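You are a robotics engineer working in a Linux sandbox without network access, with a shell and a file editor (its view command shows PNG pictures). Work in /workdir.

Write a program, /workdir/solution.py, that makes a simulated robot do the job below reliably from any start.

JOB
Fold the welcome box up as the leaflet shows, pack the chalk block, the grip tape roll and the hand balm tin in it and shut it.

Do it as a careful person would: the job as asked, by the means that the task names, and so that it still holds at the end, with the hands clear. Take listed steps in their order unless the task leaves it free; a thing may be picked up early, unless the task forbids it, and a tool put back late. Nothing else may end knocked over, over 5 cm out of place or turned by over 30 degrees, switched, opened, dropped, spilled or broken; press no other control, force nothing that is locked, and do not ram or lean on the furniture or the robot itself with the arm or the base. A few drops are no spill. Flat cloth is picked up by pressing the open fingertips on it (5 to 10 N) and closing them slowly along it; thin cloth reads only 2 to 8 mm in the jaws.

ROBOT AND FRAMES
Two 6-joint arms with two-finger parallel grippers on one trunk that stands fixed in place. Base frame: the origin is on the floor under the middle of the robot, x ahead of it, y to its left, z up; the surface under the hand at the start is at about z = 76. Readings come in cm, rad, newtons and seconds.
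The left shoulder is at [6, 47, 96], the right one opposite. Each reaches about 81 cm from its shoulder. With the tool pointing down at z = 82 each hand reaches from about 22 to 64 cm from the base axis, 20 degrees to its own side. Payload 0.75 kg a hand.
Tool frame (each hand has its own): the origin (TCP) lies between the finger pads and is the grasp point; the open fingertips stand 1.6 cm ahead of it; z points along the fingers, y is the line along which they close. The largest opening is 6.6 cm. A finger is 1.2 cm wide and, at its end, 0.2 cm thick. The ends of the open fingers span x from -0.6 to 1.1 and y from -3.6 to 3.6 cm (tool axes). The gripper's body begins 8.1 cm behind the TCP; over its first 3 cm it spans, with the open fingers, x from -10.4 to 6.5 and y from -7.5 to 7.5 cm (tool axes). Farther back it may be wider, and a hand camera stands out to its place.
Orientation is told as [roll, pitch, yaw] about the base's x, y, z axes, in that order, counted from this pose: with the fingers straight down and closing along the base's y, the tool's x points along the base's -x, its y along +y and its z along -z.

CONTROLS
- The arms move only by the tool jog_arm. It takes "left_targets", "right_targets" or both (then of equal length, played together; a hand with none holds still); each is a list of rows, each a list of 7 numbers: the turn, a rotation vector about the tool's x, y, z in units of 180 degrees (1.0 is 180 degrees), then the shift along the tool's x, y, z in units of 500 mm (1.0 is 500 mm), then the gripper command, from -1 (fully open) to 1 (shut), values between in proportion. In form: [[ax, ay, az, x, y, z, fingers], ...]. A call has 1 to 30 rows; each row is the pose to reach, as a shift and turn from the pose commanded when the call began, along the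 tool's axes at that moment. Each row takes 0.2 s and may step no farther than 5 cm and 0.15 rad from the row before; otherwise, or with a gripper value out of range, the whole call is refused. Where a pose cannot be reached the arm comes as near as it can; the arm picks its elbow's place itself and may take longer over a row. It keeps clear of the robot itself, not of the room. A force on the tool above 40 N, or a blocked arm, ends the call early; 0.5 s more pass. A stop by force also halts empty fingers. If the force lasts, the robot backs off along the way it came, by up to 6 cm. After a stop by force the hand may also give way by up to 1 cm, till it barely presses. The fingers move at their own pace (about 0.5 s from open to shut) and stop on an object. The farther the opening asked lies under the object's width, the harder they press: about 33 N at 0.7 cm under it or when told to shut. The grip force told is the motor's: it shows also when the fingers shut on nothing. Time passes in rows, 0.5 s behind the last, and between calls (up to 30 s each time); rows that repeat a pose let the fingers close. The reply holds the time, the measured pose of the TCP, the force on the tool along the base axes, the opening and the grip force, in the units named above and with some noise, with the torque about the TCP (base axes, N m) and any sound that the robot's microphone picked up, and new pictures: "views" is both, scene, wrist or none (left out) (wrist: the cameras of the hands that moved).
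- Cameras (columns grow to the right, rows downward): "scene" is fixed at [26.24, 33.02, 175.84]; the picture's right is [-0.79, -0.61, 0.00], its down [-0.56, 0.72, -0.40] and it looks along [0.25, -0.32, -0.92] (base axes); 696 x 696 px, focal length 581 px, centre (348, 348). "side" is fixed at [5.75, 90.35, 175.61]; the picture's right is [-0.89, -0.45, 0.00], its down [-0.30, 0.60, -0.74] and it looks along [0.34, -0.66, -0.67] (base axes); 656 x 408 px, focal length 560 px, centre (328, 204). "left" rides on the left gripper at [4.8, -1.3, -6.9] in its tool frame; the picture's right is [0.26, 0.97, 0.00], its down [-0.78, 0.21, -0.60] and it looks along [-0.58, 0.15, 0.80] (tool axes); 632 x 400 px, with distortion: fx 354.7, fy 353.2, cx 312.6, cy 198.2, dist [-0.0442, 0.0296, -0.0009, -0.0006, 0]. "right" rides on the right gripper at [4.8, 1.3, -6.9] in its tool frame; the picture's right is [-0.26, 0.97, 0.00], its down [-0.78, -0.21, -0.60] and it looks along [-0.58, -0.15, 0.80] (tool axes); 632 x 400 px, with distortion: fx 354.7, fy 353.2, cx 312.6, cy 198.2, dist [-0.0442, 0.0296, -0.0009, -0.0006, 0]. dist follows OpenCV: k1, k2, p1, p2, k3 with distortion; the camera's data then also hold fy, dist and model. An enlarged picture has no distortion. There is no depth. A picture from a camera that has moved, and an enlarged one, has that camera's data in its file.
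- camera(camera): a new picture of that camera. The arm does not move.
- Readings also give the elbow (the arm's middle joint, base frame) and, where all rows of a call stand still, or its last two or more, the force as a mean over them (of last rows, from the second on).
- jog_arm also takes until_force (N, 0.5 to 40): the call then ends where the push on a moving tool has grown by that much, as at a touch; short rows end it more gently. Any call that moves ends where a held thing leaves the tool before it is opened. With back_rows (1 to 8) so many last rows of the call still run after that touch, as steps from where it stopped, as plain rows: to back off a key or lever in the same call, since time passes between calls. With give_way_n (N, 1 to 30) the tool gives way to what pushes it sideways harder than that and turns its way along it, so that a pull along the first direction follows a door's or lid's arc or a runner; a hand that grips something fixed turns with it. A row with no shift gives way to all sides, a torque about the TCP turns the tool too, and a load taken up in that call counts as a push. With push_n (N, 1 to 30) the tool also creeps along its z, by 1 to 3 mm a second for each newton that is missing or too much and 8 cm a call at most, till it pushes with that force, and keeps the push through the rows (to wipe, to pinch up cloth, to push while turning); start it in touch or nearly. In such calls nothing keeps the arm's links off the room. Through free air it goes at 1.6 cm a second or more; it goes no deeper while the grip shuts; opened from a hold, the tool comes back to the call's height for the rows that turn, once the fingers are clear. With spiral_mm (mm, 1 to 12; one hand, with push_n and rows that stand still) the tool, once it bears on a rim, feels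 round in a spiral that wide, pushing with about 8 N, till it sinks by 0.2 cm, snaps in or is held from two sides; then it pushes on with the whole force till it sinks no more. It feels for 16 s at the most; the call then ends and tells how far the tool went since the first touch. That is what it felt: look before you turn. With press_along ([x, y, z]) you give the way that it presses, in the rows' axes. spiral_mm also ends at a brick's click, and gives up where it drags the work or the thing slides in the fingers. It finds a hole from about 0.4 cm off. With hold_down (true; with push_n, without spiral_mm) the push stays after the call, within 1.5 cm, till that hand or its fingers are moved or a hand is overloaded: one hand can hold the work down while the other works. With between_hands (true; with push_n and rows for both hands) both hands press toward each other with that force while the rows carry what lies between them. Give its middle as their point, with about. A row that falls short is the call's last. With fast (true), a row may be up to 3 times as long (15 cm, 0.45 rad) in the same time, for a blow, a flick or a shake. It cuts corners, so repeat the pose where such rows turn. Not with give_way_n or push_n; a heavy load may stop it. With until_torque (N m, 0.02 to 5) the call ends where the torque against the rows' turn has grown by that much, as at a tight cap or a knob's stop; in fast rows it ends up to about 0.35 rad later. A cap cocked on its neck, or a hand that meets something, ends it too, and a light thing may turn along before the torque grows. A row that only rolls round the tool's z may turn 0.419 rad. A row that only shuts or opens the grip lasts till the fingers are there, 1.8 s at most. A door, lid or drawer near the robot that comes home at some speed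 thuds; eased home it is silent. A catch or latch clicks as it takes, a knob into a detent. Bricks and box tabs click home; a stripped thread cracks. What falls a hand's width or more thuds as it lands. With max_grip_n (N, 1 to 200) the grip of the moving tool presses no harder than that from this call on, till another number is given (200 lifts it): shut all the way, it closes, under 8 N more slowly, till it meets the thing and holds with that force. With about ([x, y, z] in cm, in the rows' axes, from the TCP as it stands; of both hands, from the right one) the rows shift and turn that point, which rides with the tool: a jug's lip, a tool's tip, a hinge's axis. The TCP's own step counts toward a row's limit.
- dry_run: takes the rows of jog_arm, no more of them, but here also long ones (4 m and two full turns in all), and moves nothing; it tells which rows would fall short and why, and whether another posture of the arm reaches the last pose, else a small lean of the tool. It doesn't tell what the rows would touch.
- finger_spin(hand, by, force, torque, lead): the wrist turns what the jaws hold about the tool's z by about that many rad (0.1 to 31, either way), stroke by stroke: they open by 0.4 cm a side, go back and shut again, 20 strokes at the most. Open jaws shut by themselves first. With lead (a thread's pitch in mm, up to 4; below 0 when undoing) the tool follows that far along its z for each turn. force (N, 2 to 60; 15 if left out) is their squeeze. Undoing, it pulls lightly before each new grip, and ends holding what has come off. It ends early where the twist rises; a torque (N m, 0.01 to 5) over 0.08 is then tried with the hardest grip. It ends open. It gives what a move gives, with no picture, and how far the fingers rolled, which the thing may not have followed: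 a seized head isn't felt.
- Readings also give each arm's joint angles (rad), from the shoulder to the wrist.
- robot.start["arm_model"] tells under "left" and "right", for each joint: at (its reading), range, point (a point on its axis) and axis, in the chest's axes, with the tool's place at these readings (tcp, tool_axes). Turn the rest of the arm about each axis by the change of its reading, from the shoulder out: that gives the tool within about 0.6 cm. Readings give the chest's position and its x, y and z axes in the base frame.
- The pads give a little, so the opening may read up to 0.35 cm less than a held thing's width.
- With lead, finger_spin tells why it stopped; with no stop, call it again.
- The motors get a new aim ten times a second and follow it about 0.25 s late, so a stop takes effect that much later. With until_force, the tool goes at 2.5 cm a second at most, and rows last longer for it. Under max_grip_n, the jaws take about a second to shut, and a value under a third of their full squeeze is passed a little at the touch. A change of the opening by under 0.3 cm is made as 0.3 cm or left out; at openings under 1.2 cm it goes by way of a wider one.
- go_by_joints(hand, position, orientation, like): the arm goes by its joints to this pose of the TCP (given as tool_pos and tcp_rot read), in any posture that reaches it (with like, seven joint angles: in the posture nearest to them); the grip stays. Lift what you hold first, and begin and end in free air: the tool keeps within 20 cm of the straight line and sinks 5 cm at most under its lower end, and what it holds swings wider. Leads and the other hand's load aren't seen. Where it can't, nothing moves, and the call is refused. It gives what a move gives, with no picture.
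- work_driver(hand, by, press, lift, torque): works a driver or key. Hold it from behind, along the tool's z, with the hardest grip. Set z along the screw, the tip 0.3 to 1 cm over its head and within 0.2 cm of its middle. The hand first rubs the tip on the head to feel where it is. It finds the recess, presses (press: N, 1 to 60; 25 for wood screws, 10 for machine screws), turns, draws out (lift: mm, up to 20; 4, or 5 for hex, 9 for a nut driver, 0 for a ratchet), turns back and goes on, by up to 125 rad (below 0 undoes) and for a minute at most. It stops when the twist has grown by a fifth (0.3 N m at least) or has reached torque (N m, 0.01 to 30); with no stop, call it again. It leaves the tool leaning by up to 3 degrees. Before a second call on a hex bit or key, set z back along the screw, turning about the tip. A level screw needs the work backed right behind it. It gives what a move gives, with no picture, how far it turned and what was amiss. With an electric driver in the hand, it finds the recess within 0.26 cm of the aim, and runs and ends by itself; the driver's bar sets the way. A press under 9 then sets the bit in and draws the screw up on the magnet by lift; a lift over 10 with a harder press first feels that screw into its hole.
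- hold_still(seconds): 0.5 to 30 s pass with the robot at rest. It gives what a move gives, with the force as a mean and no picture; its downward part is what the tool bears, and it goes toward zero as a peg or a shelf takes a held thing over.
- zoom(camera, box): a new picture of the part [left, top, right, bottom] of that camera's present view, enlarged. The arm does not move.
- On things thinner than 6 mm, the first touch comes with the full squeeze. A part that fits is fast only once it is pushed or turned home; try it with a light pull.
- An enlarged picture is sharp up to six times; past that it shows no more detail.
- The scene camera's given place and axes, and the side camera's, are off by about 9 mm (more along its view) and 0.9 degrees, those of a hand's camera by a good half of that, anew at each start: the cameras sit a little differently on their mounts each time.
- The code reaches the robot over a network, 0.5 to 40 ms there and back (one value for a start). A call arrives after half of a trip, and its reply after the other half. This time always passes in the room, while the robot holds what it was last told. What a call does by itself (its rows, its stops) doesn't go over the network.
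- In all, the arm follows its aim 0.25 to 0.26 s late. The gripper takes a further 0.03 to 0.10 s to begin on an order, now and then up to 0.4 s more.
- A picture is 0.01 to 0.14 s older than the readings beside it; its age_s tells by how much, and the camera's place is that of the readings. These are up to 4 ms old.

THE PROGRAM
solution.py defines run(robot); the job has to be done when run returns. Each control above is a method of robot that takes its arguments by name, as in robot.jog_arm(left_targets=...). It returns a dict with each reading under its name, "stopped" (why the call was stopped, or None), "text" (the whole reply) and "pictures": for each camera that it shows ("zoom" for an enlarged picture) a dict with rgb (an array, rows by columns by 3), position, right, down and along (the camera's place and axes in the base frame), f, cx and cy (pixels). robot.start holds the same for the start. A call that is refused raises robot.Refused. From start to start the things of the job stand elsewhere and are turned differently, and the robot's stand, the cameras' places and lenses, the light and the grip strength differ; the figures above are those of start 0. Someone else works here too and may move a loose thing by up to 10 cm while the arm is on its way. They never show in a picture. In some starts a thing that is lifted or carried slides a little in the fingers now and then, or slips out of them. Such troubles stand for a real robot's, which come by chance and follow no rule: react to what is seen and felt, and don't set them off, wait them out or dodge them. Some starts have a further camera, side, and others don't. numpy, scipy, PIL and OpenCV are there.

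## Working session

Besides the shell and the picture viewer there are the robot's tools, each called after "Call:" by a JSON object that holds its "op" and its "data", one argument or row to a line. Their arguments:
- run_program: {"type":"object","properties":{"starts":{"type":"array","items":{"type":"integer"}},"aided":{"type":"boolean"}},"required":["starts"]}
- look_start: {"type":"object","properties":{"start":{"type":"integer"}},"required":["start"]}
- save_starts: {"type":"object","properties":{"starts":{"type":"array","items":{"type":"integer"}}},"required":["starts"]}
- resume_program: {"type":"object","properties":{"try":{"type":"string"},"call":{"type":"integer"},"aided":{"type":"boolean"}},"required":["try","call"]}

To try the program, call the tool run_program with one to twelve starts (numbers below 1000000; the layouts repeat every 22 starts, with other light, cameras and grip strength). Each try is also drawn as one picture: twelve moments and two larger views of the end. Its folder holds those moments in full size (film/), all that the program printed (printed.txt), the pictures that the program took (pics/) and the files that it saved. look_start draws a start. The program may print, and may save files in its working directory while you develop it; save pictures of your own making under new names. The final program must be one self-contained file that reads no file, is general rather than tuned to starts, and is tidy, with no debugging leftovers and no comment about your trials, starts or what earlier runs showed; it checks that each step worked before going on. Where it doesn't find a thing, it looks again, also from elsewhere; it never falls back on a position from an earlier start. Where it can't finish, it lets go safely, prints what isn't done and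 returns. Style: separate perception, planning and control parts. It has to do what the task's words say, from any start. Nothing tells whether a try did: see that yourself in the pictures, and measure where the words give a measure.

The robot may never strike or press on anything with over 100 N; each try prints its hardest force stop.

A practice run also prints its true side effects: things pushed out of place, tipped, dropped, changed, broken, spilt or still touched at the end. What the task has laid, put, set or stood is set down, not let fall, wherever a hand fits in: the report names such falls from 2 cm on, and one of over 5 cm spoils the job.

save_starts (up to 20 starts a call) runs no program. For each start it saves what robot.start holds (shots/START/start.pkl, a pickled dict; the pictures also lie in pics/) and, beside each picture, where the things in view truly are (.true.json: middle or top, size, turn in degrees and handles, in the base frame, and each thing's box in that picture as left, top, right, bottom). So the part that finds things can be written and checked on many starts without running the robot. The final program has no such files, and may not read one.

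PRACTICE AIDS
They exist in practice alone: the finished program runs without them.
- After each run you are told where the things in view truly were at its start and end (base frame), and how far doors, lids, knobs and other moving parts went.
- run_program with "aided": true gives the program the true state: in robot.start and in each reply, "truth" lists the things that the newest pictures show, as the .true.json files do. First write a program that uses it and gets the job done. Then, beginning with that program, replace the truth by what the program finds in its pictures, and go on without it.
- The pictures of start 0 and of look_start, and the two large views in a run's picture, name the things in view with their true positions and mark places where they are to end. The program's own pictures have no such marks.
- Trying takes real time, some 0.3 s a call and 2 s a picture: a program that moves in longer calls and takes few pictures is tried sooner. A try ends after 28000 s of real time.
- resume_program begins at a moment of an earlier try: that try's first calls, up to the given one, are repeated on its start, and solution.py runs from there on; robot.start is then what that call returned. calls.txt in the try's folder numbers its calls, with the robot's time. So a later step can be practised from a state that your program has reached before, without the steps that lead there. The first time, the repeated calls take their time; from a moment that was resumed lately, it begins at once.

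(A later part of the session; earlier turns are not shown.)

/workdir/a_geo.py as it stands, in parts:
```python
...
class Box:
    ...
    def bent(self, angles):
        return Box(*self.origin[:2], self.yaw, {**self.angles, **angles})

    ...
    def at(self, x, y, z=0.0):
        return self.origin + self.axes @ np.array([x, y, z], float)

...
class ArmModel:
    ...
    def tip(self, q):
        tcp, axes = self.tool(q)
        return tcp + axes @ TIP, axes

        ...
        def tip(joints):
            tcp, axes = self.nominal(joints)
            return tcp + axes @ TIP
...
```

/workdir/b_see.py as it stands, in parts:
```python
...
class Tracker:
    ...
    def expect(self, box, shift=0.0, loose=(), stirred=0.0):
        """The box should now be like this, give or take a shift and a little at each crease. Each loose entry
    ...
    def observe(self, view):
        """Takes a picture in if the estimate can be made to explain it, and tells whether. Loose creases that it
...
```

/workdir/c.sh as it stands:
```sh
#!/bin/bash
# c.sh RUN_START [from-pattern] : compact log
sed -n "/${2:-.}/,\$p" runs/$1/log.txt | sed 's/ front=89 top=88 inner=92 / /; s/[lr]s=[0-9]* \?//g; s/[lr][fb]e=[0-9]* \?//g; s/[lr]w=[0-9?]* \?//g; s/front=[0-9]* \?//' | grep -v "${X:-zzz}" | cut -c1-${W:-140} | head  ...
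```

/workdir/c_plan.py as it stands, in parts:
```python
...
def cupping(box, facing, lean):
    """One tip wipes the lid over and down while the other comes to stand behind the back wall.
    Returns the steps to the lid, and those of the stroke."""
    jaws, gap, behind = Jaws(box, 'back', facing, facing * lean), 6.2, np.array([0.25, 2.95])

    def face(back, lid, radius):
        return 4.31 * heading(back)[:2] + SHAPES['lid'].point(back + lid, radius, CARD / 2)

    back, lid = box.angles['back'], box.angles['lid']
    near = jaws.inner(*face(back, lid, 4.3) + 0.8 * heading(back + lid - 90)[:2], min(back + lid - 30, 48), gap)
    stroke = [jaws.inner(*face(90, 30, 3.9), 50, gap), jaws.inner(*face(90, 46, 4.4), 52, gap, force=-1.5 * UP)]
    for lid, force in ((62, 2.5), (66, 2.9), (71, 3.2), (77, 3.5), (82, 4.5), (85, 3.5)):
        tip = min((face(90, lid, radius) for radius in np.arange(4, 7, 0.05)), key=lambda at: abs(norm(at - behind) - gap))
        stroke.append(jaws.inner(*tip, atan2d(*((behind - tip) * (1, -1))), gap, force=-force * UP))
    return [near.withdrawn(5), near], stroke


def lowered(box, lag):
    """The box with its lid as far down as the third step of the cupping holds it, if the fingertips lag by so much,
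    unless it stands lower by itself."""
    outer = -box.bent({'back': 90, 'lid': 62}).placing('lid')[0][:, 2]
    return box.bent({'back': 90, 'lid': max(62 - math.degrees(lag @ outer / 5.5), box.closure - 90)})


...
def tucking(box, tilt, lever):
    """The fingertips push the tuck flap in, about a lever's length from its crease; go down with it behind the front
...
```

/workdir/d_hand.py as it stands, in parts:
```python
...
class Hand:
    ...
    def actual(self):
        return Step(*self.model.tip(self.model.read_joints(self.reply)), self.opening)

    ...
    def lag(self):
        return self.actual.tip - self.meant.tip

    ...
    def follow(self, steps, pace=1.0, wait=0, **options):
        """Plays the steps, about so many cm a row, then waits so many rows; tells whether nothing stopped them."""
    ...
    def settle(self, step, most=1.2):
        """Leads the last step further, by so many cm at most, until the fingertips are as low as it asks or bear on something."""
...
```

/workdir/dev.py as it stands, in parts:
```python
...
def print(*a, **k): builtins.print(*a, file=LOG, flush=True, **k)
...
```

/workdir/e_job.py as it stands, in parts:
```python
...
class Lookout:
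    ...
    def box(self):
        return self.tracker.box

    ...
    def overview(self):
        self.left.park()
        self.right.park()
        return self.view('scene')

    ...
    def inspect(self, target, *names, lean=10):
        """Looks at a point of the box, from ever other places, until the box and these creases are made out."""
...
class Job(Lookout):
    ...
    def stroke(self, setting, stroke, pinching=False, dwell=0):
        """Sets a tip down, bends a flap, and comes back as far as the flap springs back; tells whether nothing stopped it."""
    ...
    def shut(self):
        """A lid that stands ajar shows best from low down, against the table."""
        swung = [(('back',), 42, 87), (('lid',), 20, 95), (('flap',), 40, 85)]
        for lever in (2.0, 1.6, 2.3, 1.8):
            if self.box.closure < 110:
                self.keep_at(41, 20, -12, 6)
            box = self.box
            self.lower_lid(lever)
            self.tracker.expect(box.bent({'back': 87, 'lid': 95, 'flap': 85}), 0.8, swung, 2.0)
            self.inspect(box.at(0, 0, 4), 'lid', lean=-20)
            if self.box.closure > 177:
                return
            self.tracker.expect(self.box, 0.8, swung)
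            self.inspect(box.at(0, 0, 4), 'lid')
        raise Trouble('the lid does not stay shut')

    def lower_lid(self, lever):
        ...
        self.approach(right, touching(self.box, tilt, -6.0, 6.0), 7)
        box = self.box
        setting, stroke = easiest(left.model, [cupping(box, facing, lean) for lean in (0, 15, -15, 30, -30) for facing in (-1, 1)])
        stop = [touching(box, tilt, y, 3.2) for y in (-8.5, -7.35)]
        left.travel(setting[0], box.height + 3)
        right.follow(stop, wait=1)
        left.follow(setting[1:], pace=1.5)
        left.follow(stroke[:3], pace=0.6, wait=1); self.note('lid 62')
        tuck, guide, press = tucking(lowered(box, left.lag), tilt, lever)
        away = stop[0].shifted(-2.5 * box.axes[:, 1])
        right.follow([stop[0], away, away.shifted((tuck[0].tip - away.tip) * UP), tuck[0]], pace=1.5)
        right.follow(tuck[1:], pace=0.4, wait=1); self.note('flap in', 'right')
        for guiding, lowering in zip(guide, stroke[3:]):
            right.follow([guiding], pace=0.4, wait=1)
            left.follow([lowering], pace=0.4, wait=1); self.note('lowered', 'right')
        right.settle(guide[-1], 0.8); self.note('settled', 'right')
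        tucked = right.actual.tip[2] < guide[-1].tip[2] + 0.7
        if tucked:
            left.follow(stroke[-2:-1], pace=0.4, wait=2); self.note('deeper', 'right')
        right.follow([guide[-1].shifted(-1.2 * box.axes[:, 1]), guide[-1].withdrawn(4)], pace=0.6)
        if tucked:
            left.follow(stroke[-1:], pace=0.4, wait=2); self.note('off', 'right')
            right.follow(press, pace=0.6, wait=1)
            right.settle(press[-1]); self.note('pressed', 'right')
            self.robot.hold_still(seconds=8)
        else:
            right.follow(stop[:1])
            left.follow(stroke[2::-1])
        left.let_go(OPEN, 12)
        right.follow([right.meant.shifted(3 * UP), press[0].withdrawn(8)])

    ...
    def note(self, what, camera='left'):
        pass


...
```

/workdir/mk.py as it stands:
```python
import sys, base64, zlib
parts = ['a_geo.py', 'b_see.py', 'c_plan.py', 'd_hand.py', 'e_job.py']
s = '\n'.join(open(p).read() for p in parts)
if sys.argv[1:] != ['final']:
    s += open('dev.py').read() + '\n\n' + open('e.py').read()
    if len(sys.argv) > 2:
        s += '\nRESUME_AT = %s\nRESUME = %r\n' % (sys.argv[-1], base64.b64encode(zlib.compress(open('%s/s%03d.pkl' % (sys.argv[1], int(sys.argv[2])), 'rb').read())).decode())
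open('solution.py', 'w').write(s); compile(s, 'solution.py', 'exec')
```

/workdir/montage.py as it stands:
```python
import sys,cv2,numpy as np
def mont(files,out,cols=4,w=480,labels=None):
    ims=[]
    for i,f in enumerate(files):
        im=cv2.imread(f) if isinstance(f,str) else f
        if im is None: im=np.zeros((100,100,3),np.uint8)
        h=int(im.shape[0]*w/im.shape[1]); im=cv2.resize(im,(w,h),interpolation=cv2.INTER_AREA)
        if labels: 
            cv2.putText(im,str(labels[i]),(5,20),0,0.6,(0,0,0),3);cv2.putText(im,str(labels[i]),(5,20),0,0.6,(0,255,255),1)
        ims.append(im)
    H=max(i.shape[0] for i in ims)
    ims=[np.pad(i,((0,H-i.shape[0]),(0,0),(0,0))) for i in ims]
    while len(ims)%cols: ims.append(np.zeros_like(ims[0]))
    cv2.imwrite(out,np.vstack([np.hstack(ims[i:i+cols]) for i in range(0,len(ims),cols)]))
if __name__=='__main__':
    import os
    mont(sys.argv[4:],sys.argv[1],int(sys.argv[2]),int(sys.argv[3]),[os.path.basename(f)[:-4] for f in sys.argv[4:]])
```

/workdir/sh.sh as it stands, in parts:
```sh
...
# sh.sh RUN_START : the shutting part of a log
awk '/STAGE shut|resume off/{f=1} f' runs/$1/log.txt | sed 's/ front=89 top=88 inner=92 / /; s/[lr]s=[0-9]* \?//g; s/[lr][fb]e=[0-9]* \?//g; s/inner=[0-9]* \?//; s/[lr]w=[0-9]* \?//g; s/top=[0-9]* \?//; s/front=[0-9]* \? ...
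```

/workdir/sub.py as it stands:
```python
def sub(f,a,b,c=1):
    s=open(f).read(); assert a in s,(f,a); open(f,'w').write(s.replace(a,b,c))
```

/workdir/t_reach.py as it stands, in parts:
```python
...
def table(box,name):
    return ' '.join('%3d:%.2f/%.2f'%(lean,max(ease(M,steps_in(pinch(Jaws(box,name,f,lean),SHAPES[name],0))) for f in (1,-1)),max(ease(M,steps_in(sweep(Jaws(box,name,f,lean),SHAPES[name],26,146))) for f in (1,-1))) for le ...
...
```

```bash
cd /workdir && N=75 W=175 ./c.sh 084_start67 "STAGE shut" | sed 's/top=[0-9]* \?//g; s/inner=[0-9]* \?//g'
```

```text
== STAGE shut 592 t1417
597 t1432 see right ok d[ 0.05 -0.02  0.01] [158 160] [41.  19.6 -8.9] back=44 lid=25 flap=44 | true [41.0, 20.0] -9.0  back=43 
   599 r lag [-0.1   0.01  0.09] F [-10.8, -12.7, 5.7] w 3.91 gf 0.0
   600 l lag [-0.12  0.08 -0.07] F [2.9, 1.5, 4.0] w 6.2 gf 0.0
   601 l lag [ 0.15  0.36 -0.32] F [-9.3, 5.8, 6.2] w 6.2 gf 0.0
602 note lid 62 [40.9, 20.0, 76.1] -8.0 0 back=91 lid=62 flap=43 
   603 r lag [-0.1   0.   -0.09] F [-11.5, -14.9, 1.5] w 3.91 gf 0.0
   604 r lag [-0.37  0.14  0.31] F [-11.0, -18.6, 4.7] w 3.91 gf 0.2
605 note flap in [40.9, 20.0, 76.1] -9.0 0 flap=107 back=84 lid=72 
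   606 r lag [-0.32  0.21  0.43] F [2.5, 1.1, 3.9] w 3.91 gf 0.1
   607 l lag [ 0.26  0.32 -0.17] F [0.5, 3.3, -4.5] w 6.2 gf 0.1
608 note lowered [41.0, 20.0, 76.1] -9.0 0 flap=109 back=84 lid=73 
   609 r lag [-0.23  0.24  0.36] F [2.4, 1.6, 4.4] w 3.91 gf 0.1
   610 l lag [0.28 0.21 0.06] F [-2.6, 4.5, -1.1] w 6.2 gf 0.1
611 note lowered [41.0, 20.0, 76.1] -9.0 0 flap=106 back=87 lid=73 
   612 r lag [-0.23  0.11  0.13] F [-3.5, -5.4, 5.5] w 3.91 gf 0.0
   613 l lag [0.29 0.15 0.49] F [-3.6, 5.2, 4.0] w 6.23 gf 0.3
614 note lowered [41.0, 20.0, 76.1] -9.0 0 flap=109 back=90 lid=71 
   615 r lag [-0.24  0.1   0.1 ] F [-2.8, -6.2, 5.8] w 3.91 gf 0.0
616 note settled [41.0, 20.0, 76.1] -9.0 0 flap=110 back=90 lid=71 
   617 l lag [0.49 0.24 0.94] F [-7.4, 8.8, 11.3] w 6.2 gf 0.2
618 note deeper [41.1, 20.0, 76.1] -9.0 0 flap=110 lid=70 back=91 
   619 r lag [ 0.04 -0.05  0.14] F [10.6, 14.9, -6.4] w 3.91 gf 0.0
   620 l lag [ 0.21 -0.14 -0.07] F [-5.5, 3.4, 7.9] w 6.23 gf 0.9
621 note off [41.0, 19.0, 76.1] -8.0 0 back=87 flap=46 lid=86 
   622 r lag [-0.1   0.17  0.7 ] F [-9.0, -12.0, 10.3] w 3.91 gf 0.2
   623 r lag [0.07 0.32 1.3 ] F [-8.8, -10.8, 11.7] w 3.91 gf 0.1
   624 r lag [0.12 0.42 1.41] F [-7.8, -10.2, 12.6] w 3.91 gf 0.1
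625 note pressed [41.0, 19.0, 76.1] -8.0 0 back=88 flap=-2 lid=91 
   627 l lag [ 0.1  -0.06 -0.01] F [0.3, 0.1, -6.9] w 6.6 gf 0.0
   628 l lag [0.19 0.02 0.06] F [-0.9, -0.8, -8.8] w 6.6 gf 0.0
   629 r lag [-0.09  0.04  0.26] F [10.0, 15.1, -4.3] w 3.91 gf 0.0
633 t1498 see left ok [288 319] [40.9 18.7 -8.4] back=52 lid=55 flap=22 | true [41.0, 19.0] -8.0  flap=17 lid=55 back=52 front=89
635 t1503 see left FAIL [140 204] [40.9 18.7 -8.4] back=52? lid=55? flap=22? | true [41.0, 19.0] -8.0  flap=17 lid=55 front=89 back=52
637 t1509 see left FAIL [223 238] [40.9 18.7 -8.4] back=52? lid=55? flap=22? | true [41.0, 19.0] -8.0  flap=17 lid=55 back=52 
640 t1518 see left FAIL [202 252] [40.9 18.7 -8.4] back=52? lid=55? flap=22? | true [41.0, 19.0] -8.0  flap=17 lid=55 front=89 
643 t1523 see scene FAIL [228 286] [40.9 18.7 -8.4] back=52? lid=55? flap=22? | true [41.0, 19.0] -8.0  
645 t1530 see left FAIL [150 211] [40.9 18.7 -8.4] back=52? lid=55? flap=22? | true [41.0, 19.0] -8.0  flap=17 lid=55 back=52 front=89
647 t1535 see left ok [187 246] [40.9 18.7 -8.3] back=68 lid=31 flap=37? | true [41.0, 19.0] -8.0  flap=17 lid=55 back=52 
652 t1550 see right ok d[ 0.01 -0.05  0.01] [125 154] [40.9 18.7 -8.4] back=68 lid=29 flap=48 | true [41.0, 19.0] -8.0  front=89 flap=17 lid=55
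   654 r lag [ 0.04 -0.06  0.02] F [-10.7, -14.5, 4.2] w 3.91 gf 0.0
   655 l lag [-0.02  0.07 -0.04] F [3.5, 0.1, 4.6] w 6.2 gf 0.1
   656 l lag [ 0.18  0.22 -0.23] F [-4.8, 2.0, 5.3] w 6.2 gf 0.4
657 note lid 62 [41.1, 18.8, 76.2] -8.0 0 back=84 lid=70 flap=17 
   658 r lag [-0.07 -0.   -0.01] F [-11.5, -15.9, -0.4] w 3.91 gf 0.1
   659 r lag [-0.65  0.48  0.57] F [-13.1, -19.3, 2.7] w 3.91 gf 0.0
660 note flap in [41.1, 19.1, 76.2] -9.0 0 flap=24 back=86 lid=82 
   661 r lag [-0.56  0.41  0.36] F [1.7, 1.0, 5.6] w 3.91 gf 0.0
   662 l lag [ 0.1   0.22 -0.32] F [6.2, 0.2, -6.8] w 6.2 gf 0.3
663 note lowered [41.2, 19.1, 76.2] -8.0 0 flap=24 back=86 lid=86 
   664 r lag [-0.49  0.46  0.47] F [2.2, 4.2, 5.5] w 3.91 gf 0.2
   665 l lag [-0.09  0.23 -0.42] F [0.1, 1.4, -7.1] w 6.2 gf 0.3
666 note lowered [41.2, 19.2, 76.1] -8.0 0 flap=24 back=87 lid=89 
   667 r lag [-0.46  0.51  0.76] F [-0.4, -0.7, 6.0] w 3.91 gf 0.1
   668 l lag [ 0.05  0.24 -0.53] F [4.9, 0.4, -6.1] w 6.23 gf 1.2
669 note lowered [41.3, 19.2, 76.1] -8.0 0 flap=12 back=87 lid=91 
   670 r lag [-0.36  0.55  1.18] F [-11.2, -16.9, 11.1] w 3.88 gf 0.0
   671 r lag [-0.35  0.56  1.22] F [-7.3, -10.5, 10.9] w 3.88 gf 0.0
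672 note settled [41.3, 19.2, 76.1] -8.0 0 flap=-4 back=87 lid=92 
   673 l lag [-0.15  0.36 -0.63] F [-5.1, 3.7, -0.1] w 6.23 gf 0.4
674 note deeper [41.3, 19.3, 76.1] -8.0 0 flap=-4 back=87 lid=92 
   675 r lag [0.03 0.03 0.07] F [10.8, 15.4, -6.8] w 3.91 gf 0.1
   676 l lag [-0.06  0.1  -0.45] F [-10.1, 5.5, 5.8] w 6.2 gf 0.7
677 note off [41.0, 18.0, 76.1] -4.0 0 back=90 flap=14 lid=88 
   678 r lag [-0.06  0.03  0.26] F [-6.7, -9.7, 8.3] w 3.91 gf 0.1
   679 r lag [-0.07  0.06  0.47] F [-9.2, -12.5, 10.6] w 3.91 gf 0.0
   680 r lag [-0.06  0.13  0.7 ] F [-4.1, -5.7, 10.0] w 3.91 gf 0.0
   681 r lag [-0.04  0.17  0.91] F [-6.2, -9.7, 12.5] w 3.91 gf 0.1
   682 r lag [0.03 0.28 1.11] F [-8.4, -11.3, 13.4] w 3.91 gf 0.1
683 note pressed [41.0, 18.0, 76.1] -4.0 0 back=90 flap=-4 lid=90 
   685 l lag [ 0.06  0.06 -0.37] F [5.9, -3.3, 2.5] w 6.6 gf 0.1
   686 l lag [0.08 0.05 0.01] F [0.0, -0.5, -7.3] w 6.6 gf 0.1
   687 r lag [ 0.   -0.02  0.06] F [11.1, 15.4, -3.9] w 3.91 gf 0.1
691 t1619 see left ok [288 309] [40.9 17.6 -4.1] back=52 lid=56 flap=15 ? ? | true [41.0, 18.0] -4.0  flap=16 lid=56 back=52 
693 t1624 see left FAIL [165 234] [40.9 17.6 -4.1] back=52? lid=56? flap=15? ? ? | true [41.0, 18.0] -4.0  flap=16 lid=56 back=52 front=89
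```

```bash
cd /workdir/runs/084_start67 && python3 ../../montage.py ../../v/m.png 3 632 k602.jpg k605.jpg k608.jpg k614.jpg k618.jpg k621.jpg k625.jpg k633.jpg k647.jpg; cd ../..; for s in 70 74; do N=100 W=175 X=" lag " ./c.sh 084_start$s "STAGE shut" | sed 's/top=[0-9]* \?//g; s/inner=[0-9]* \?//g' | head -14; done
```

```text
== STAGE shut 545 t1305
550 t1320 see right ok d[ 0.08 -0.06  0.02] [164 170] [ 41.   19.8 -10.3] back=46 lid=23 flap=49 | true [40.9, 20.0] -10.0  back=46 
555 note lid 62 [40.9, 20.1, 76.2] -10.0 0 back=91 lid=64 flap=50 
558 note flap in [40.9, 20.1, 76.2] -10.0 0 flap=116 back=84 lid=74 
561 note lowered [41.0, 20.2, 76.2] -10.0 0 flap=111 back=84 lid=74 
564 note lowered [41.1, 20.2, 76.2] -10.0 0 flap=108 back=87 lid=73 
567 note lowered [41.1, 20.1, 76.1] -10.0 0 flap=113 back=91 lid=71 
569 note settled [41.1, 20.1, 76.1] -10.0 0 flap=113 back=91 lid=71 
571 note deeper [41.1, 20.1, 76.1] -10.0 0 flap=113 lid=71 back=91 
574 note off [41.1, 19.0, 76.2] -10.0 0 flap=59 lid=76 back=85 
576 note pressed [41.7, 20.0, 76.2] -10.0 0 flap=124 lid=79 back=86 
584 t1383 see left ok [297 322] [41.7 19.7 -9.3] back=51 lid=47 flap=73 | true [41.6, 20.0] -9.0  flap=72 lid=47 back=52 front=89
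586 t1388 see left ok [230 239] [41.7 19.8 -9.3] back=51 lid=48 flap=73 | true [41.6, 20.0] -9.0  flap=72 lid=47 front=89 back=52
591 t1404 see right ok d[ 0.04  0.01 -0.01] [155 165] [41.6 19.8 -9.3] back=52 lid=47 flap=72 | true [41.6, 20.0] -9.0  flap=72 lid=47 
== STAGE shut 661 t1604
666 t1618 see right ok d[-0.13 -0.13  0.05] [173 179] [ 41.   19.5 -13.1] back=30 lid=29 flap=47 | true [41.2, 19.3] -13.0  back=29
671 note lid 62 [41.0, 18.8, 76.2] -12.0 0 back=91 lid=58 flap=47 
674 note flap in [40.9, 18.6, 76.1] -12.0 0 flap=113 back=88 lid=62 
677 note lowered [41.0, 18.6, 76.1] -12.0 0 flap=111 back=90 lid=61 
680 note lowered [41.0, 18.6, 76.1] -12.0 0 flap=110 back=90 lid=64 
683 note lowered [41.1, 18.6, 76.1] -12.0 0 flap=110 back=91 lid=66 
685 note settled [41.1, 18.6, 76.1] -12.0 0 flap=110 back=91 lid=67 
687 note deeper [41.1, 18.5, 76.1] -12.0 0 flap=110 back=91 lid=69 
690 note off [41.1, 18.0, 76.1] -12.0 0 flap=49 back=88 lid=70 
692 note pressed [41.4, 18.1, 76.2] -12.0 0 flap=124 back=84 lid=74 
700 t1683 see left FAIL [ 38 262] [ 40.9  19.4 -13.1] back=87? lid=95? flap=85? | true [32.3, 21.3] 13.0  flap=90 lid=62 back=50 
702 t1689 see left FAIL [  9 199] [ 40.9  19.4 -13.1] back=87? lid=95? flap=85? | true [40.8, 27.9] -54.0  flap=98 lid=65 back=44 
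705 t1700 see left FAIL [ 21 226] [ 40.9  19.4 -13.1] back=87? lid=95? flap=85? | true [40.9, 27.8] -55.0  flap=71 lid=42
```

View /workdir/v/m.png

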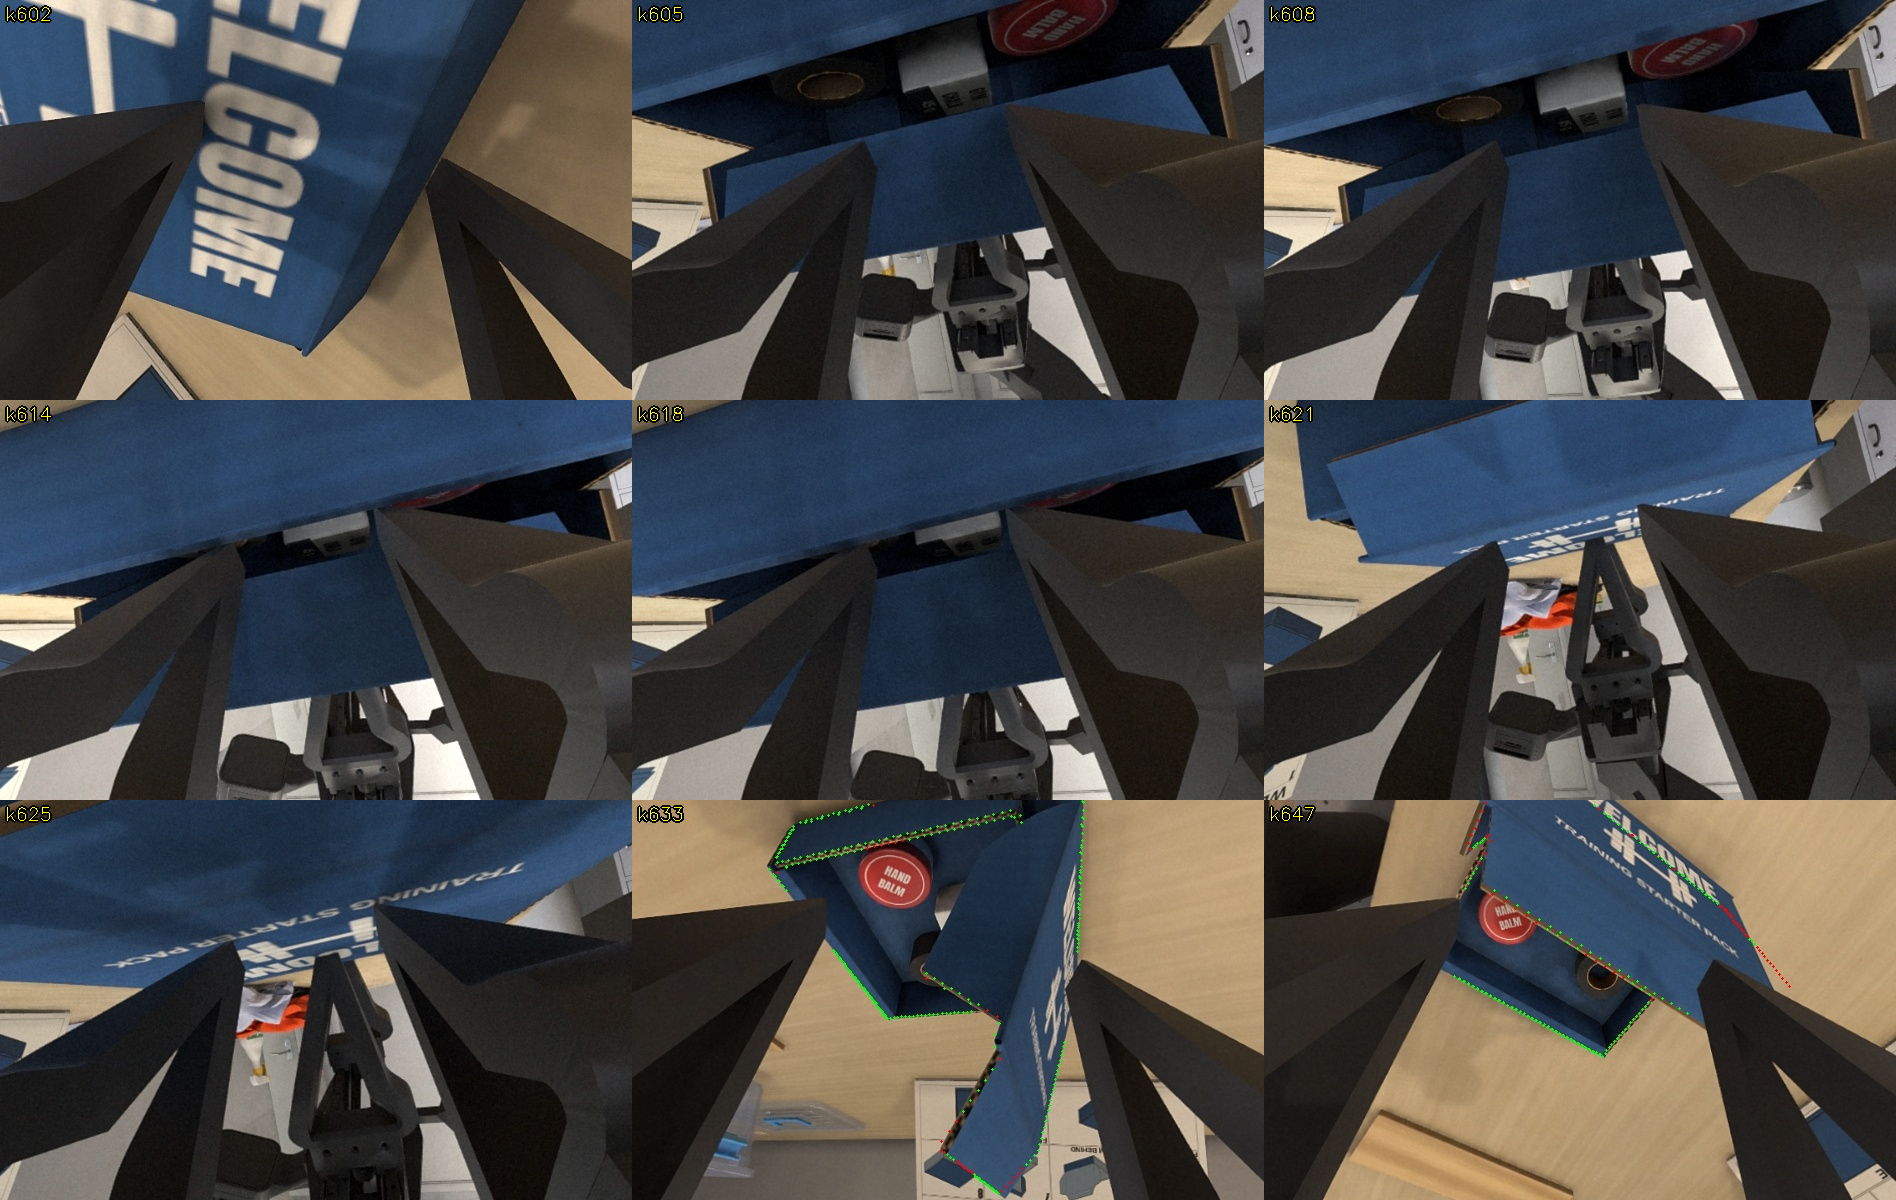

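```bash
cd /workdir && cat > t_tuck.py <<'E'
import re,glob,sys
for f in sorted(sum([glob.glob('runs/%s*/log.txt'%p) for p in sys.argv[1:]],[])):
    L=open(f).read().split('\n'); out=None; lag={}; pre=''
    for l in L:
        m=re.match(r' +\d+ ([lr]) lag \[(.*?)\] F \[(.*?)\]',l)
        if m: lag[m[1]]=[float(x) for x in m[2].split()]; continue
        if 'see right' in l and 'back=' in l: pre=' '.join(re.findall(r'(?:back|lid|flap)=(\d+)',l.split('|')[0]))
        m=re.match(r'\d+ note (lid 62|flap in|lowered|settled|deeper|off|pressed) ',l)
        if not m: continue
        a={k:int(v) for k,v in re.findall(r'(\w+)=(-?\d+)',l)}
        if m[1]=='lid 62': out=[f[5:-8].replace('start',''),'(%s)'%pre]; n=0
        s='%s/%s'%(a['back']+a['lid'] if 'back' in a and 'lid' in a else '?',a.get('flap','?'))
        if m[1] in('flap in','settled'): s+='[%.1f,%.1f]'%tuple(lag['r'][1:])
        if m[1] in('lid 62',): s+='[%.1f]'%lag['l'][2]
        if m[1]=='flap in': s+='b%s'%a.get('back')
        out.append(s)
        if m[1]=='pressed': print(*out); n+=1
E
python3 t_tuck.py 071 074 075 084 | awk '!(seen[$1]++>1)'
```

```text
071_1 () 155/45[-0.4] 158/109[0.1,0.2]b84 160/107 164/107 169/112 168/117[0.4,0.9] 176/89 183/85
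071_13 () 155/47[-0.4] 160/105[0.1,0.1]b85 161/105 164/106 169/107 169/108[0.1,0.4] 177/89 181/85
071_14 () 155/44[-0.4] 161/99[0.0,0.4]b85 161/103 166/104 167/109 166/111[0.3,0.9] 165/94 166/94
071_14 () 166/87[-0.6] 165/87[0.2,0.8]b85 165/87 165/87 166/88 166/103[0.3,1.1] 166/91 166/90
071_19 () 153/48[-0.3] 157/112[0.3,0.1]b84 161/107 164/107 167/108 167/112[0.3,1.0] 175/90 180/86
071_2 () 157/48[-0.5] 161/107[0.1,0.2]b85 161/106 164/108 167/111 167/114[0.2,0.7] 176/89 182/86
071_20 () 157/47[-0.5] 160/111[0.1,0.2]b85 161/110 164/112 169/112 168/118[0.3,0.9] 178/88 181/86
071_3 () 154/43[-0.4] 158/104[0.1,0.4]b84 161/107 164/108 168/110 168/111[0.1,0.3] 176/89 182/85
071_4 () 155/50[-0.4] 157/114[0.2,0.2]b84 160/113 164/112 168/114 168/116[0.2,0.2] 176/90 182/85
071_5 () 154/44[-0.4] 158/108[0.1,0.2]b84 160/108 164/109 169/114 168/117[0.3,1.0] 175/90 182/86
071_6 () 154/42[-0.4] 160/106[0.1,0.3]b85 161/103 164/106 166/106 167/110[0.3,0.5] 171/92 182/85
071_9 () 159/44[-0.5] 161/114[0.2,0.2]b85 161/117 164/117 169/119 169/124[0.4,1.1] 177/88 182/84
074_22 () 155/47[-0.4] 159/110[0.0,-0.1]b84 160/112 163/112 168/115 168/115[0.1,0.2] 171/126 173/91 183/86
074_29 () 151/49[-0.2] 157/102[0.2,0.4]b84 158/105 164/104 169/105 169/107[0.3,1.0] 170/116 177/88 182/86
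074_30 () 153/46[-0.4] 158/108[0.1,0.2]b84 160/108 164/105 168/106 168/110[0.2,0.5] 171/118 173/90 182/86
074_32 () 155/45[-0.4] 158/111[0.2,0.2]b84 161/109 164/111 169/114 168/117[0.3,0.8] 171/127 173/90 180/86
074_33 () 152/50[-0.3] 157/94[0.2,0.6]b84 161/99 166/94 171/91 171/91[0.1,0.3] 176/89 179/87 182/84
074_34 () 156/45[-0.3] 160/111[0.1,0.2]b85 161/110 166/110 169/115 169/120[0.4,1.0] 169/129 172/90 182/86
074_37 () 155/45[-0.3] 158/109[0.0,0.2]b84 161/110 164/114 168/116 168/118[0.1,0.5] 170/125 173/91 181/87
074_38 () 154/48[-0.3] 158/98[0.2,0.9]b84 161/104 164/104 171/94 171/102[0.2,1.0] 174/90 177/88 180/86
074_39 () 155/45[-0.4] 158/113[0.1,0.1]b84 158/111 163/111 168/114 168/117[0.2,0.4] 170/126 173/91 180/86
074_40 () 156/46[-0.5] 158/115[0.1,0.1]b84 159/114 164/113 168/119 168/121[0.3,1.1] 169/128 171/90 181/86
074_43 () 152/46[-0.4] 157/102[0.3,0.5]b84 158/100 164/101 165/103 166/107[0.5,1.1] 172/124 179/88 180/86
075_45 (46 20 49) 156/47[-0.5] 160/111[0.1,0.2]b85 161/108 163/110 168/112 168/116[0.3,0.5] 171/126 173/90 182/86
075_46 (47 22 47) 154/45[-0.4] 160/107[0.1,0.2]b85 160/107 163/107 168/107 168/111[0.3,0.9] 171/121 172/90 182/86
075_47 (49 20 48) 155/45[-0.4] 158/112[0.1,0.2]b84 160/110 163/112 168/115 168/118[0.3,0.4] 170/125 173/90 181/86
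075_48 (48 22 46) 155/44[-0.4] 158/111[0.1,0.2]b84 160/112 163/112 168/115 168/115[0.2,0.0] 171/124 173/91 182/86
075_49 (46 22 45) 154/45[-0.4] 158/107[0.2,0.3]b84 160/106 163/105 168/107 167/113[0.4,0.9] 170/122 173/91 182/86
075_55 (46 22 46) 153/46[-0.3] 157/111[0.2,0.2]b84 158/111 160/107 161/112 161/112[0.2,0.1] 161/112 164/36 161/89
075_55 (45 44 65) 155/65[-0.4] 158/106[0.1,0.3]b84 161/108 164/109 169/111 169/111[0.1,0.3] 169/115 172/90 182/85
075_58 (48 23 46) 155/45[-0.5] 159/107[0.2,0.2]b84 161/107 164/107 166/109 167/111[0.1,0.1] 169/116 171/91 180/86
075_63 (48 21 49) 155/49[-0.4] 158/118[0.2,0.2]b84 161/113 164/114 169/119 169/119[0.1,0.1] 171/127 174/90 181/86
075_64 (46 23 48) 155/48[-0.4] 158/113[0.2,0.2]b84 160/112 163/111 169/112 168/114[0.2,0.7] 171/123 173/90 182/86
084_66 (47 23 46) 154/46[-0.4] 158/111[0.1,0.2]b84 158/111 163/111 168/112 168/113[0.1,0.3] 171/121 173/90 183/84
084_67 (44 25 44) 153/43[-0.3] 156/107[0.1,0.3]b84 157/109 160/106 161/109 161/110[0.1,0.1] 161/110 173/46 179/-2
084_67 (68 29 48) 154/17[-0.2] 168/24[0.5,0.6]b86 172/24 176/24 178/12 179/-4[0.6,1.2] 179/-4 178/14 180/-4
084_68 (47 23 45) 154/45[-0.4] 158/108[0.1,0.2]b84 160/107 164/107 168/106 169/111[0.3,0.9] 169/117 171/91 183/84
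084_69 (47 20 48) 156/48[-0.4] 159/109[0.1,0.3]b84 161/109 164/108 168/110 168/110[0.1,0.2] 170/117 171/90 182/85
084_70 (46 23 49) 155/50[-0.4] 158/116[0.1,0.1]b84 158/111 160/108 162/113 162/113[0.1,0.0] 162/113 161/59 165/124
084_70 (52 47 72) 154/72[-0.4] 158/114[0.2,0.2]b84 160/113 163/114 168/116 168/116[0.2,0.2] 171/125 173/90 183/84
084_71 (45 23 45) 156/46[-0.5] 158/109[0.1,0.3]b84 160/110 163/111 168/114 168/118[0.3,0.9] 168/124 171/91 181/86
084_72 (45 23 44) 154/45[-0.5] 159/103[0.1,0.4]b84 161/103 165/105 170/103 170/103[0.1,0.3] 172/105 173/90 181/85
084_73 (47 22 44) 153/45[-0.4] 158/105[0.1,0.4]b84 160/105 163/106 169/108 169/108[0.2,0.5] 169/108 172/90 182/85
084_74 (30 29 47) 149/47[-0.3] 150/113[0.2,0.4]b88 151/111 154/110 157/110 158/110[-0.0,-0.0] 160/110 158/49 158/124
084_74 (49 43 72) 149/71[-0.4] 154/105[0.2,0.4]b84 156/110 160/114 165/115 164/115[0.2,0.2] 169/120 173/91 179/87
084_75 (46 22 47) 155/48[-0.4] 159/109[0.2,0.2]b84 162/107 166/106 166/111 166/116[0.4,0.9] 171/125 174/90 183/84
084_76 (47 22 47) 155/48[-0.4] 158/116[0.2,0.1]b84 160/112 164/114 169/115 168/115[0.1,0.2] 171/123 174/90 181/85
084_77 (43 25 45) 155/46[-0.4] 159/110[0.1,0.2]b84 161/109 164/110 169/112 170/112[0.1,0.2] 169/116 172/90 183/84
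```

```bash
cd /workdir && sed -i "s/        if m\[1\] in('lid 62',): s+='\[%.1f\]'%lag\['l'\]\[2\]/        if m[1] in('lid 62','lowered','deeper','off'): s+='(%.2f)'%lag['l'][2]/" t_tuck.py && python3 t_tuck.py 075 084 | awk '!(seen[$1]++>1)' | sed 's/([0-9]* [0-9]* [0-9]*)//'; N=24 W=200 X=" lag " ./c.sh 084_start74 "^690 note off" | sed 's/top=[0-9]* \?//g; s/inner=[0-9]* \?//g' | head -12; N=24 W=200 ./c.sh 084_start74 "^692 note" | head -8
```

```text
075_45  156/47(-0.48) 160/111[0.1,0.2]b85 161/108(-0.33) 163/110(-0.15) 168/112(-0.05) 168/116[0.3,0.5] 171/126(0.13) 173/90(0.21) 182/86
075_46  154/45(-0.41) 160/107[0.1,0.2]b85 160/107(-0.29) 163/107(-0.12) 168/107(-0.02) 168/111[0.3,0.9] 171/121(0.13) 172/90(0.21) 182/86
075_47  155/45(-0.39) 158/112[0.1,0.2]b84 160/110(-0.26) 163/112(-0.17) 168/115(-0.09) 168/118[0.3,0.4] 170/125(0.21) 173/90(0.23) 181/86
075_48  155/44(-0.39) 158/111[0.1,0.2]b84 160/112(-0.33) 163/112(-0.27) 168/115(-0.16) 168/115[0.2,0.0] 171/124(0.05) 173/91(0.16) 182/86
075_49  154/45(-0.43) 158/107[0.2,0.3]b84 160/106(-0.25) 163/105(-0.22) 168/107(-0.02) 167/113[0.4,0.9] 170/122(0.16) 173/91(0.22) 182/86
075_55  153/46(-0.29) 157/111[0.2,0.2]b84 158/111(-0.14) 160/107(0.15) 161/112(0.62) 161/112[0.2,0.1] 161/112(1.03) 164/36(0.94) 161/89
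075_55  155/65(-0.39) 158/106[0.1,0.3]b84 161/108(-0.36) 164/109(-0.27) 169/111(-0.17) 169/111[0.1,0.3] 169/115(0.26) 172/90(0.35) 182/85
075_58  155/45(-0.47) 159/107[0.2,0.2]b84 161/107(-0.34) 164/107(-0.23) 166/109(0.14) 167/111[0.1,0.1] 169/116(0.36) 171/91(0.38) 180/86
075_63  155/49(-0.40) 158/118[0.2,0.2]b84 161/113(-0.36) 164/114(-0.27) 169/119(-0.19) 169/119[0.1,0.1] 171/127(0.04) 174/90(0.11) 181/86
075_64  155/48(-0.36) 158/113[0.2,0.2]b84 160/112(-0.28) 163/111(-0.17) 169/112(-0.09) 168/114[0.2,0.7] 171/123(0.15) 173/90(0.22) 182/86
084_66  154/46(-0.44) 158/111[0.1,0.2]b84 158/111(-0.23) 163/111(-0.21) 168/112(-0.15) 168/113[0.1,0.3] 171/121(0.01) 173/90(0.14) 183/84
084_67  153/43(-0.32) 156/107[0.1,0.3]b84 157/109(-0.17) 160/106(0.06) 161/109(0.49) 161/110[0.1,0.1] 161/110(0.94) 173/46(-0.07) 179/-2
084_67  154/17(-0.23) 168/24[0.5,0.6]b86 172/24(-0.32) 176/24(-0.42) 178/12(-0.53) 179/-4[0.6,1.2] 179/-4(-0.63) 178/14(-0.45) 180/-4
084_68  154/45(-0.38) 158/108[0.1,0.2]b84 160/107(-0.28) 164/107(-0.23) 168/106(-0.09) 169/111[0.3,0.9] 169/117(0.31) 171/91(0.42) 183/84
084_69  156/48(-0.41) 159/109[0.1,0.3]b84 161/109(-0.20) 164/108(-0.17) 168/110(0.00) 168/110[0.1,0.2] 170/117(0.32) 171/90(0.44) 182/85
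084_70  155/50(-0.43) 158/116[0.1,0.1]b84 158/111(-0.26) 160/108(0.04) 162/113(0.44) 162/113[0.1,0.0] 162/113(0.84) 161/59(1.22) 165/124
084_70  154/72(-0.43) 158/114[0.2,0.2]b84 160/113(-0.35) 163/114(-0.26) 168/116(-0.15) 168/116[0.2,0.2] 171/125(0.03) 173/90(0.07) 183/84
084_71  156/46(-0.47) 158/109[0.1,0.3]b84 160/110(-0.25) 163/111(-0.18) 168/114(-0.15) 168/118[0.3,0.9] 168/124(0.31) 171/91(0.29) 181/86
084_72  154/45(-0.49) 159/103[0.1,0.4]b84 161/103(-0.43) 165/105(-0.35) 170/103(-0.30) 170/103[0.1,0.3] 172/105(-0.08) 173/90(0.15) 181/85
084_73  153/45(-0.44) 158/105[0.1,0.4]b84 160/105(-0.36) 163/106(-0.29) 169/108(-0.21) 169/108[0.2,0.5] 169/108(0.19) 172/90(0.24) 182/85
084_74  149/47(-0.34) 150/113[0.2,0.4]b88 151/111(-0.14) 154/110(0.13) 157/110(0.42) 158/110[-0.0,-0.0] 160/110(0.66) 158/49(1.07) 158/124
084_74  149/71(-0.37) 154/105[0.2,0.4]b84 156/110(-0.42) 160/114(-0.22) 165/115(-0.08) 164/115[0.2,0.2] 169/120(-0.00) 173/91(0.05) 179/87
084_75  155/48(-0.43) 159/109[0.2,0.2]b84 162/107(-0.35) 166/106(-0.30) 166/111(0.16) 166/116[0.4,0.9] 171/125(0.16) 174/90(0.22) 183/84
084_76  155/48(-0.43) 158/116[0.2,0.1]b84 160/112(-0.38) 164/114(-0.33) 169/115(-0.18) 168/115[0.1,0.2] 171/123(0.01) 174/90(0.08) 181/85
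084_77  155/46(-0.43) 159/110[0.1,0.2]b84 161/109(-0.33) 164/110(-0.26) 169/112(-0.18) 170/112[0.1,0.2] 169/116(0.27) 172/90(0.30) 183/84
690 note off [41.1, 18.0, 76.1] -12.0 0 flap=49 back=88 lid=70 
692 note pressed [41.4, 18.1, 76.2] -12.0 0 flap=124 back=84 lid=74 
700 t1683 see left FAIL [ 38 262] [ 40.9  19.4 -13.1] back=87? lid=95? flap=85? | true [32.3, 21.3] 13.0  flap=90 lid=62 back=50 
702 t1689 see left FAIL [  9 199] [ 40.9  19.4 -13.1] back=87? lid=95? flap=85? | true [40.8, 27.9] -54.0  flap=98 lid=65 back=44 
705 t1700 see left FAIL [ 21 226] [ 40.9  19.4 -13.1] back=87? lid=95? flap=85? | true [40.9, 27.8] -55.0  flap=71 lid=42
708 t1706 see scene FAIL [ 70 271] [ 40.9  19.4 -13.1] back=87? lid=95? flap=85? | true [40.9, 27.8] -55.0  
710 t1712 see left FAIL [111 195] [ 40.9  19.4 -13.1] back=87? lid=95? flap=85? | true [40.9, 27.8] -55.0  flap=71 lid=42 
712 t1717 see left FAIL [ 0 75] [ 40.9  19.4 -13.1] back=87? lid=95? flap=85? | true [40.9, 27.8] -55.0  flap=71 lid=42 back=50
714 t1723 see left ok [229 238] [ 40.5  27.9 -55.3] back=52 lid=37 flap=76 | true [40.9, 27.8] -55.0  flap=71 lid=42 
717 t1733 see left ok [98 99] [ 40.4  27.9 -55.2] back=50 lid=42 flap=72 | true [40.9, 27.8] -55.0  flap=71 lid=42 back=50 
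719 t1739 see left ok [117 123] [ 40.5  27.9 -55.2] back=47? lid=45? flap=72? | true [40.9, 27.8] -55.0  flap=71 lid=42 
721 t1745 see left ok [139 141] [ 40.5  27.9 -55.3] back=50 lid=42 flap=73? | true [40.9, 27.8] -55.0  flap=71 lid=42 
692 note pressed [41.4, 18.1, 76.2] -12.0 0 flap=124 top=95 inner=84 back=84 lid=74 
   694 l lag [ 0.05  0.23 -0.12] F [12.9, -6.8, -6.2] w 6.6 gf 0.1
   695 l lag [-0.1   0.19 -0.07] F [-0.9, -0.8, -8.6] w 6.6 gf 0.0
   696 r lag [-0.04  0.01  0.18] F [9.6, 16.4, -3.5] w 4.08 gf 0.0
700 t1683 see left FAIL [ 38 262] [ 40.9  19.4 -13.1] back=87? lid=95? flap=85? | true [32.3, 21.3] 13.0  flap=90 lid=62 back=50 top=95 inner=84
702 t1689 see left FAIL [  9 199] [ 40.9  19.4 -13.1] back=87? lid=95? flap=85? | true [40.8, 27.9] -54.0  flap=98 lid=65 back=44 top=95 inner=84
705 t1700 see left FAIL [ 21 226] [ 40.9  19.4 -13.1] back=87? lid=95? flap=85? | true [40.9, 27.8] -55.0  top=95 inner=84 flap=71 lid=42
708 t1706 see scene FAIL [ 70 271] [ 40.9  19.4 -13.1] back=87? lid=95? flap=85? | true [40.9, 27.8] -55.0  
```

```bash
cd /workdir && python3 - <<'E'
from sub import sub
sub('c_plan.py','((62, 2.5), (66, 2.9), (71, 3.2), (77, 3.5), (82, 4.5), (85, 3.5))','((62, 2.5), (70, 3.2), (75, 3.5), (79, 3.5), (82, 4.5), (85, 3.5))')
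sub('e_job.py','''        tuck, guide, press = tucking(lowered(box, left.lag), tilt, lever)
''','''        lag = left.lag
        tuck, guide, press = tucking(lowered(box, lag), tilt, lever)
''')
sub('e_job.py','''            right.follow([guiding], pace=0.4, wait=1)
            left.follow([lowering], pace=0.4, wait=1); self.note('lowered', 'right')
        right.settle(guide[-1], 0.8); self.note('settled', 'right')
        tucked = right.actual.tip[2] < guide[-1].tip[2] + 0.7
        if tucked:
            left.follow(stroke[-2:-1], pace=0.4, wait=2); self.note('deeper', 'right')
''','''            left.follow([lowering], pace=0.4, wait=1)
            right.follow([guiding], pace=0.4, wait=1); self.note('lowered', 'right')
        right.settle(guide[-1], 0.8); self.note('settled', 'right')
        tucked = (right.actual.tip[2] < guide[-1].tip[2] + 0.7 and left.follow(stroke[-2:-1], pace=0.4, wait=2)
                  and left.lag[2] < lag[2] + 1.0)
        self.note('deeper', 'right')
        if not tucked:
            left.follow(stroke[2:3], pace=0.6)
''')
sub('e_job.py','''        """A lid that stands ajar shows best from low down, against the table."""
        swung = [(('back',), 42, 87), (('lid',), 20, 95), (('flap',), 40, 85)]
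''','''        """A lid that has sprung up is seen from above; one that stands ajar shows best from low down, against the table."""
        swung = [(('back',), 42, 87), (('lid',), 20, 95), (('flap',), 25, 85)]
''')
sub('e_job.py','''            self.tracker.expect(box.bent({'back': 87, 'lid': 95, 'flap': 85}), 0.8, swung, 2.0)
            self.inspect(box.at(0, 0, 4), 'lid', lean=-20)
            if self.box.closure > 177:
                return
            self.tracker.expect(self.box, 0.8, swung)
            self.inspect(box.at(0, 0, 4), 'lid')
''','''            self.tracker.expect(box.bent({'back': 50, 'lid': 45, 'flap': 70}), 0.8, swung, 2.0)
            self.tracker.observe(self.overview())
            for lean in (-20, 10):
                self.tracker.expect(self.box, 0.5, swung)
                self.inspect(box.at(0, 0, 4), 'lid', lean=lean)
                if self.box.closure > 177:
                    return
''')
E
cat > e.py <<'E'
def trial(job):
    job.shut(); overview(job)
E
python3 mk.py runs/084_start67 592
```

```text
(no output)
```

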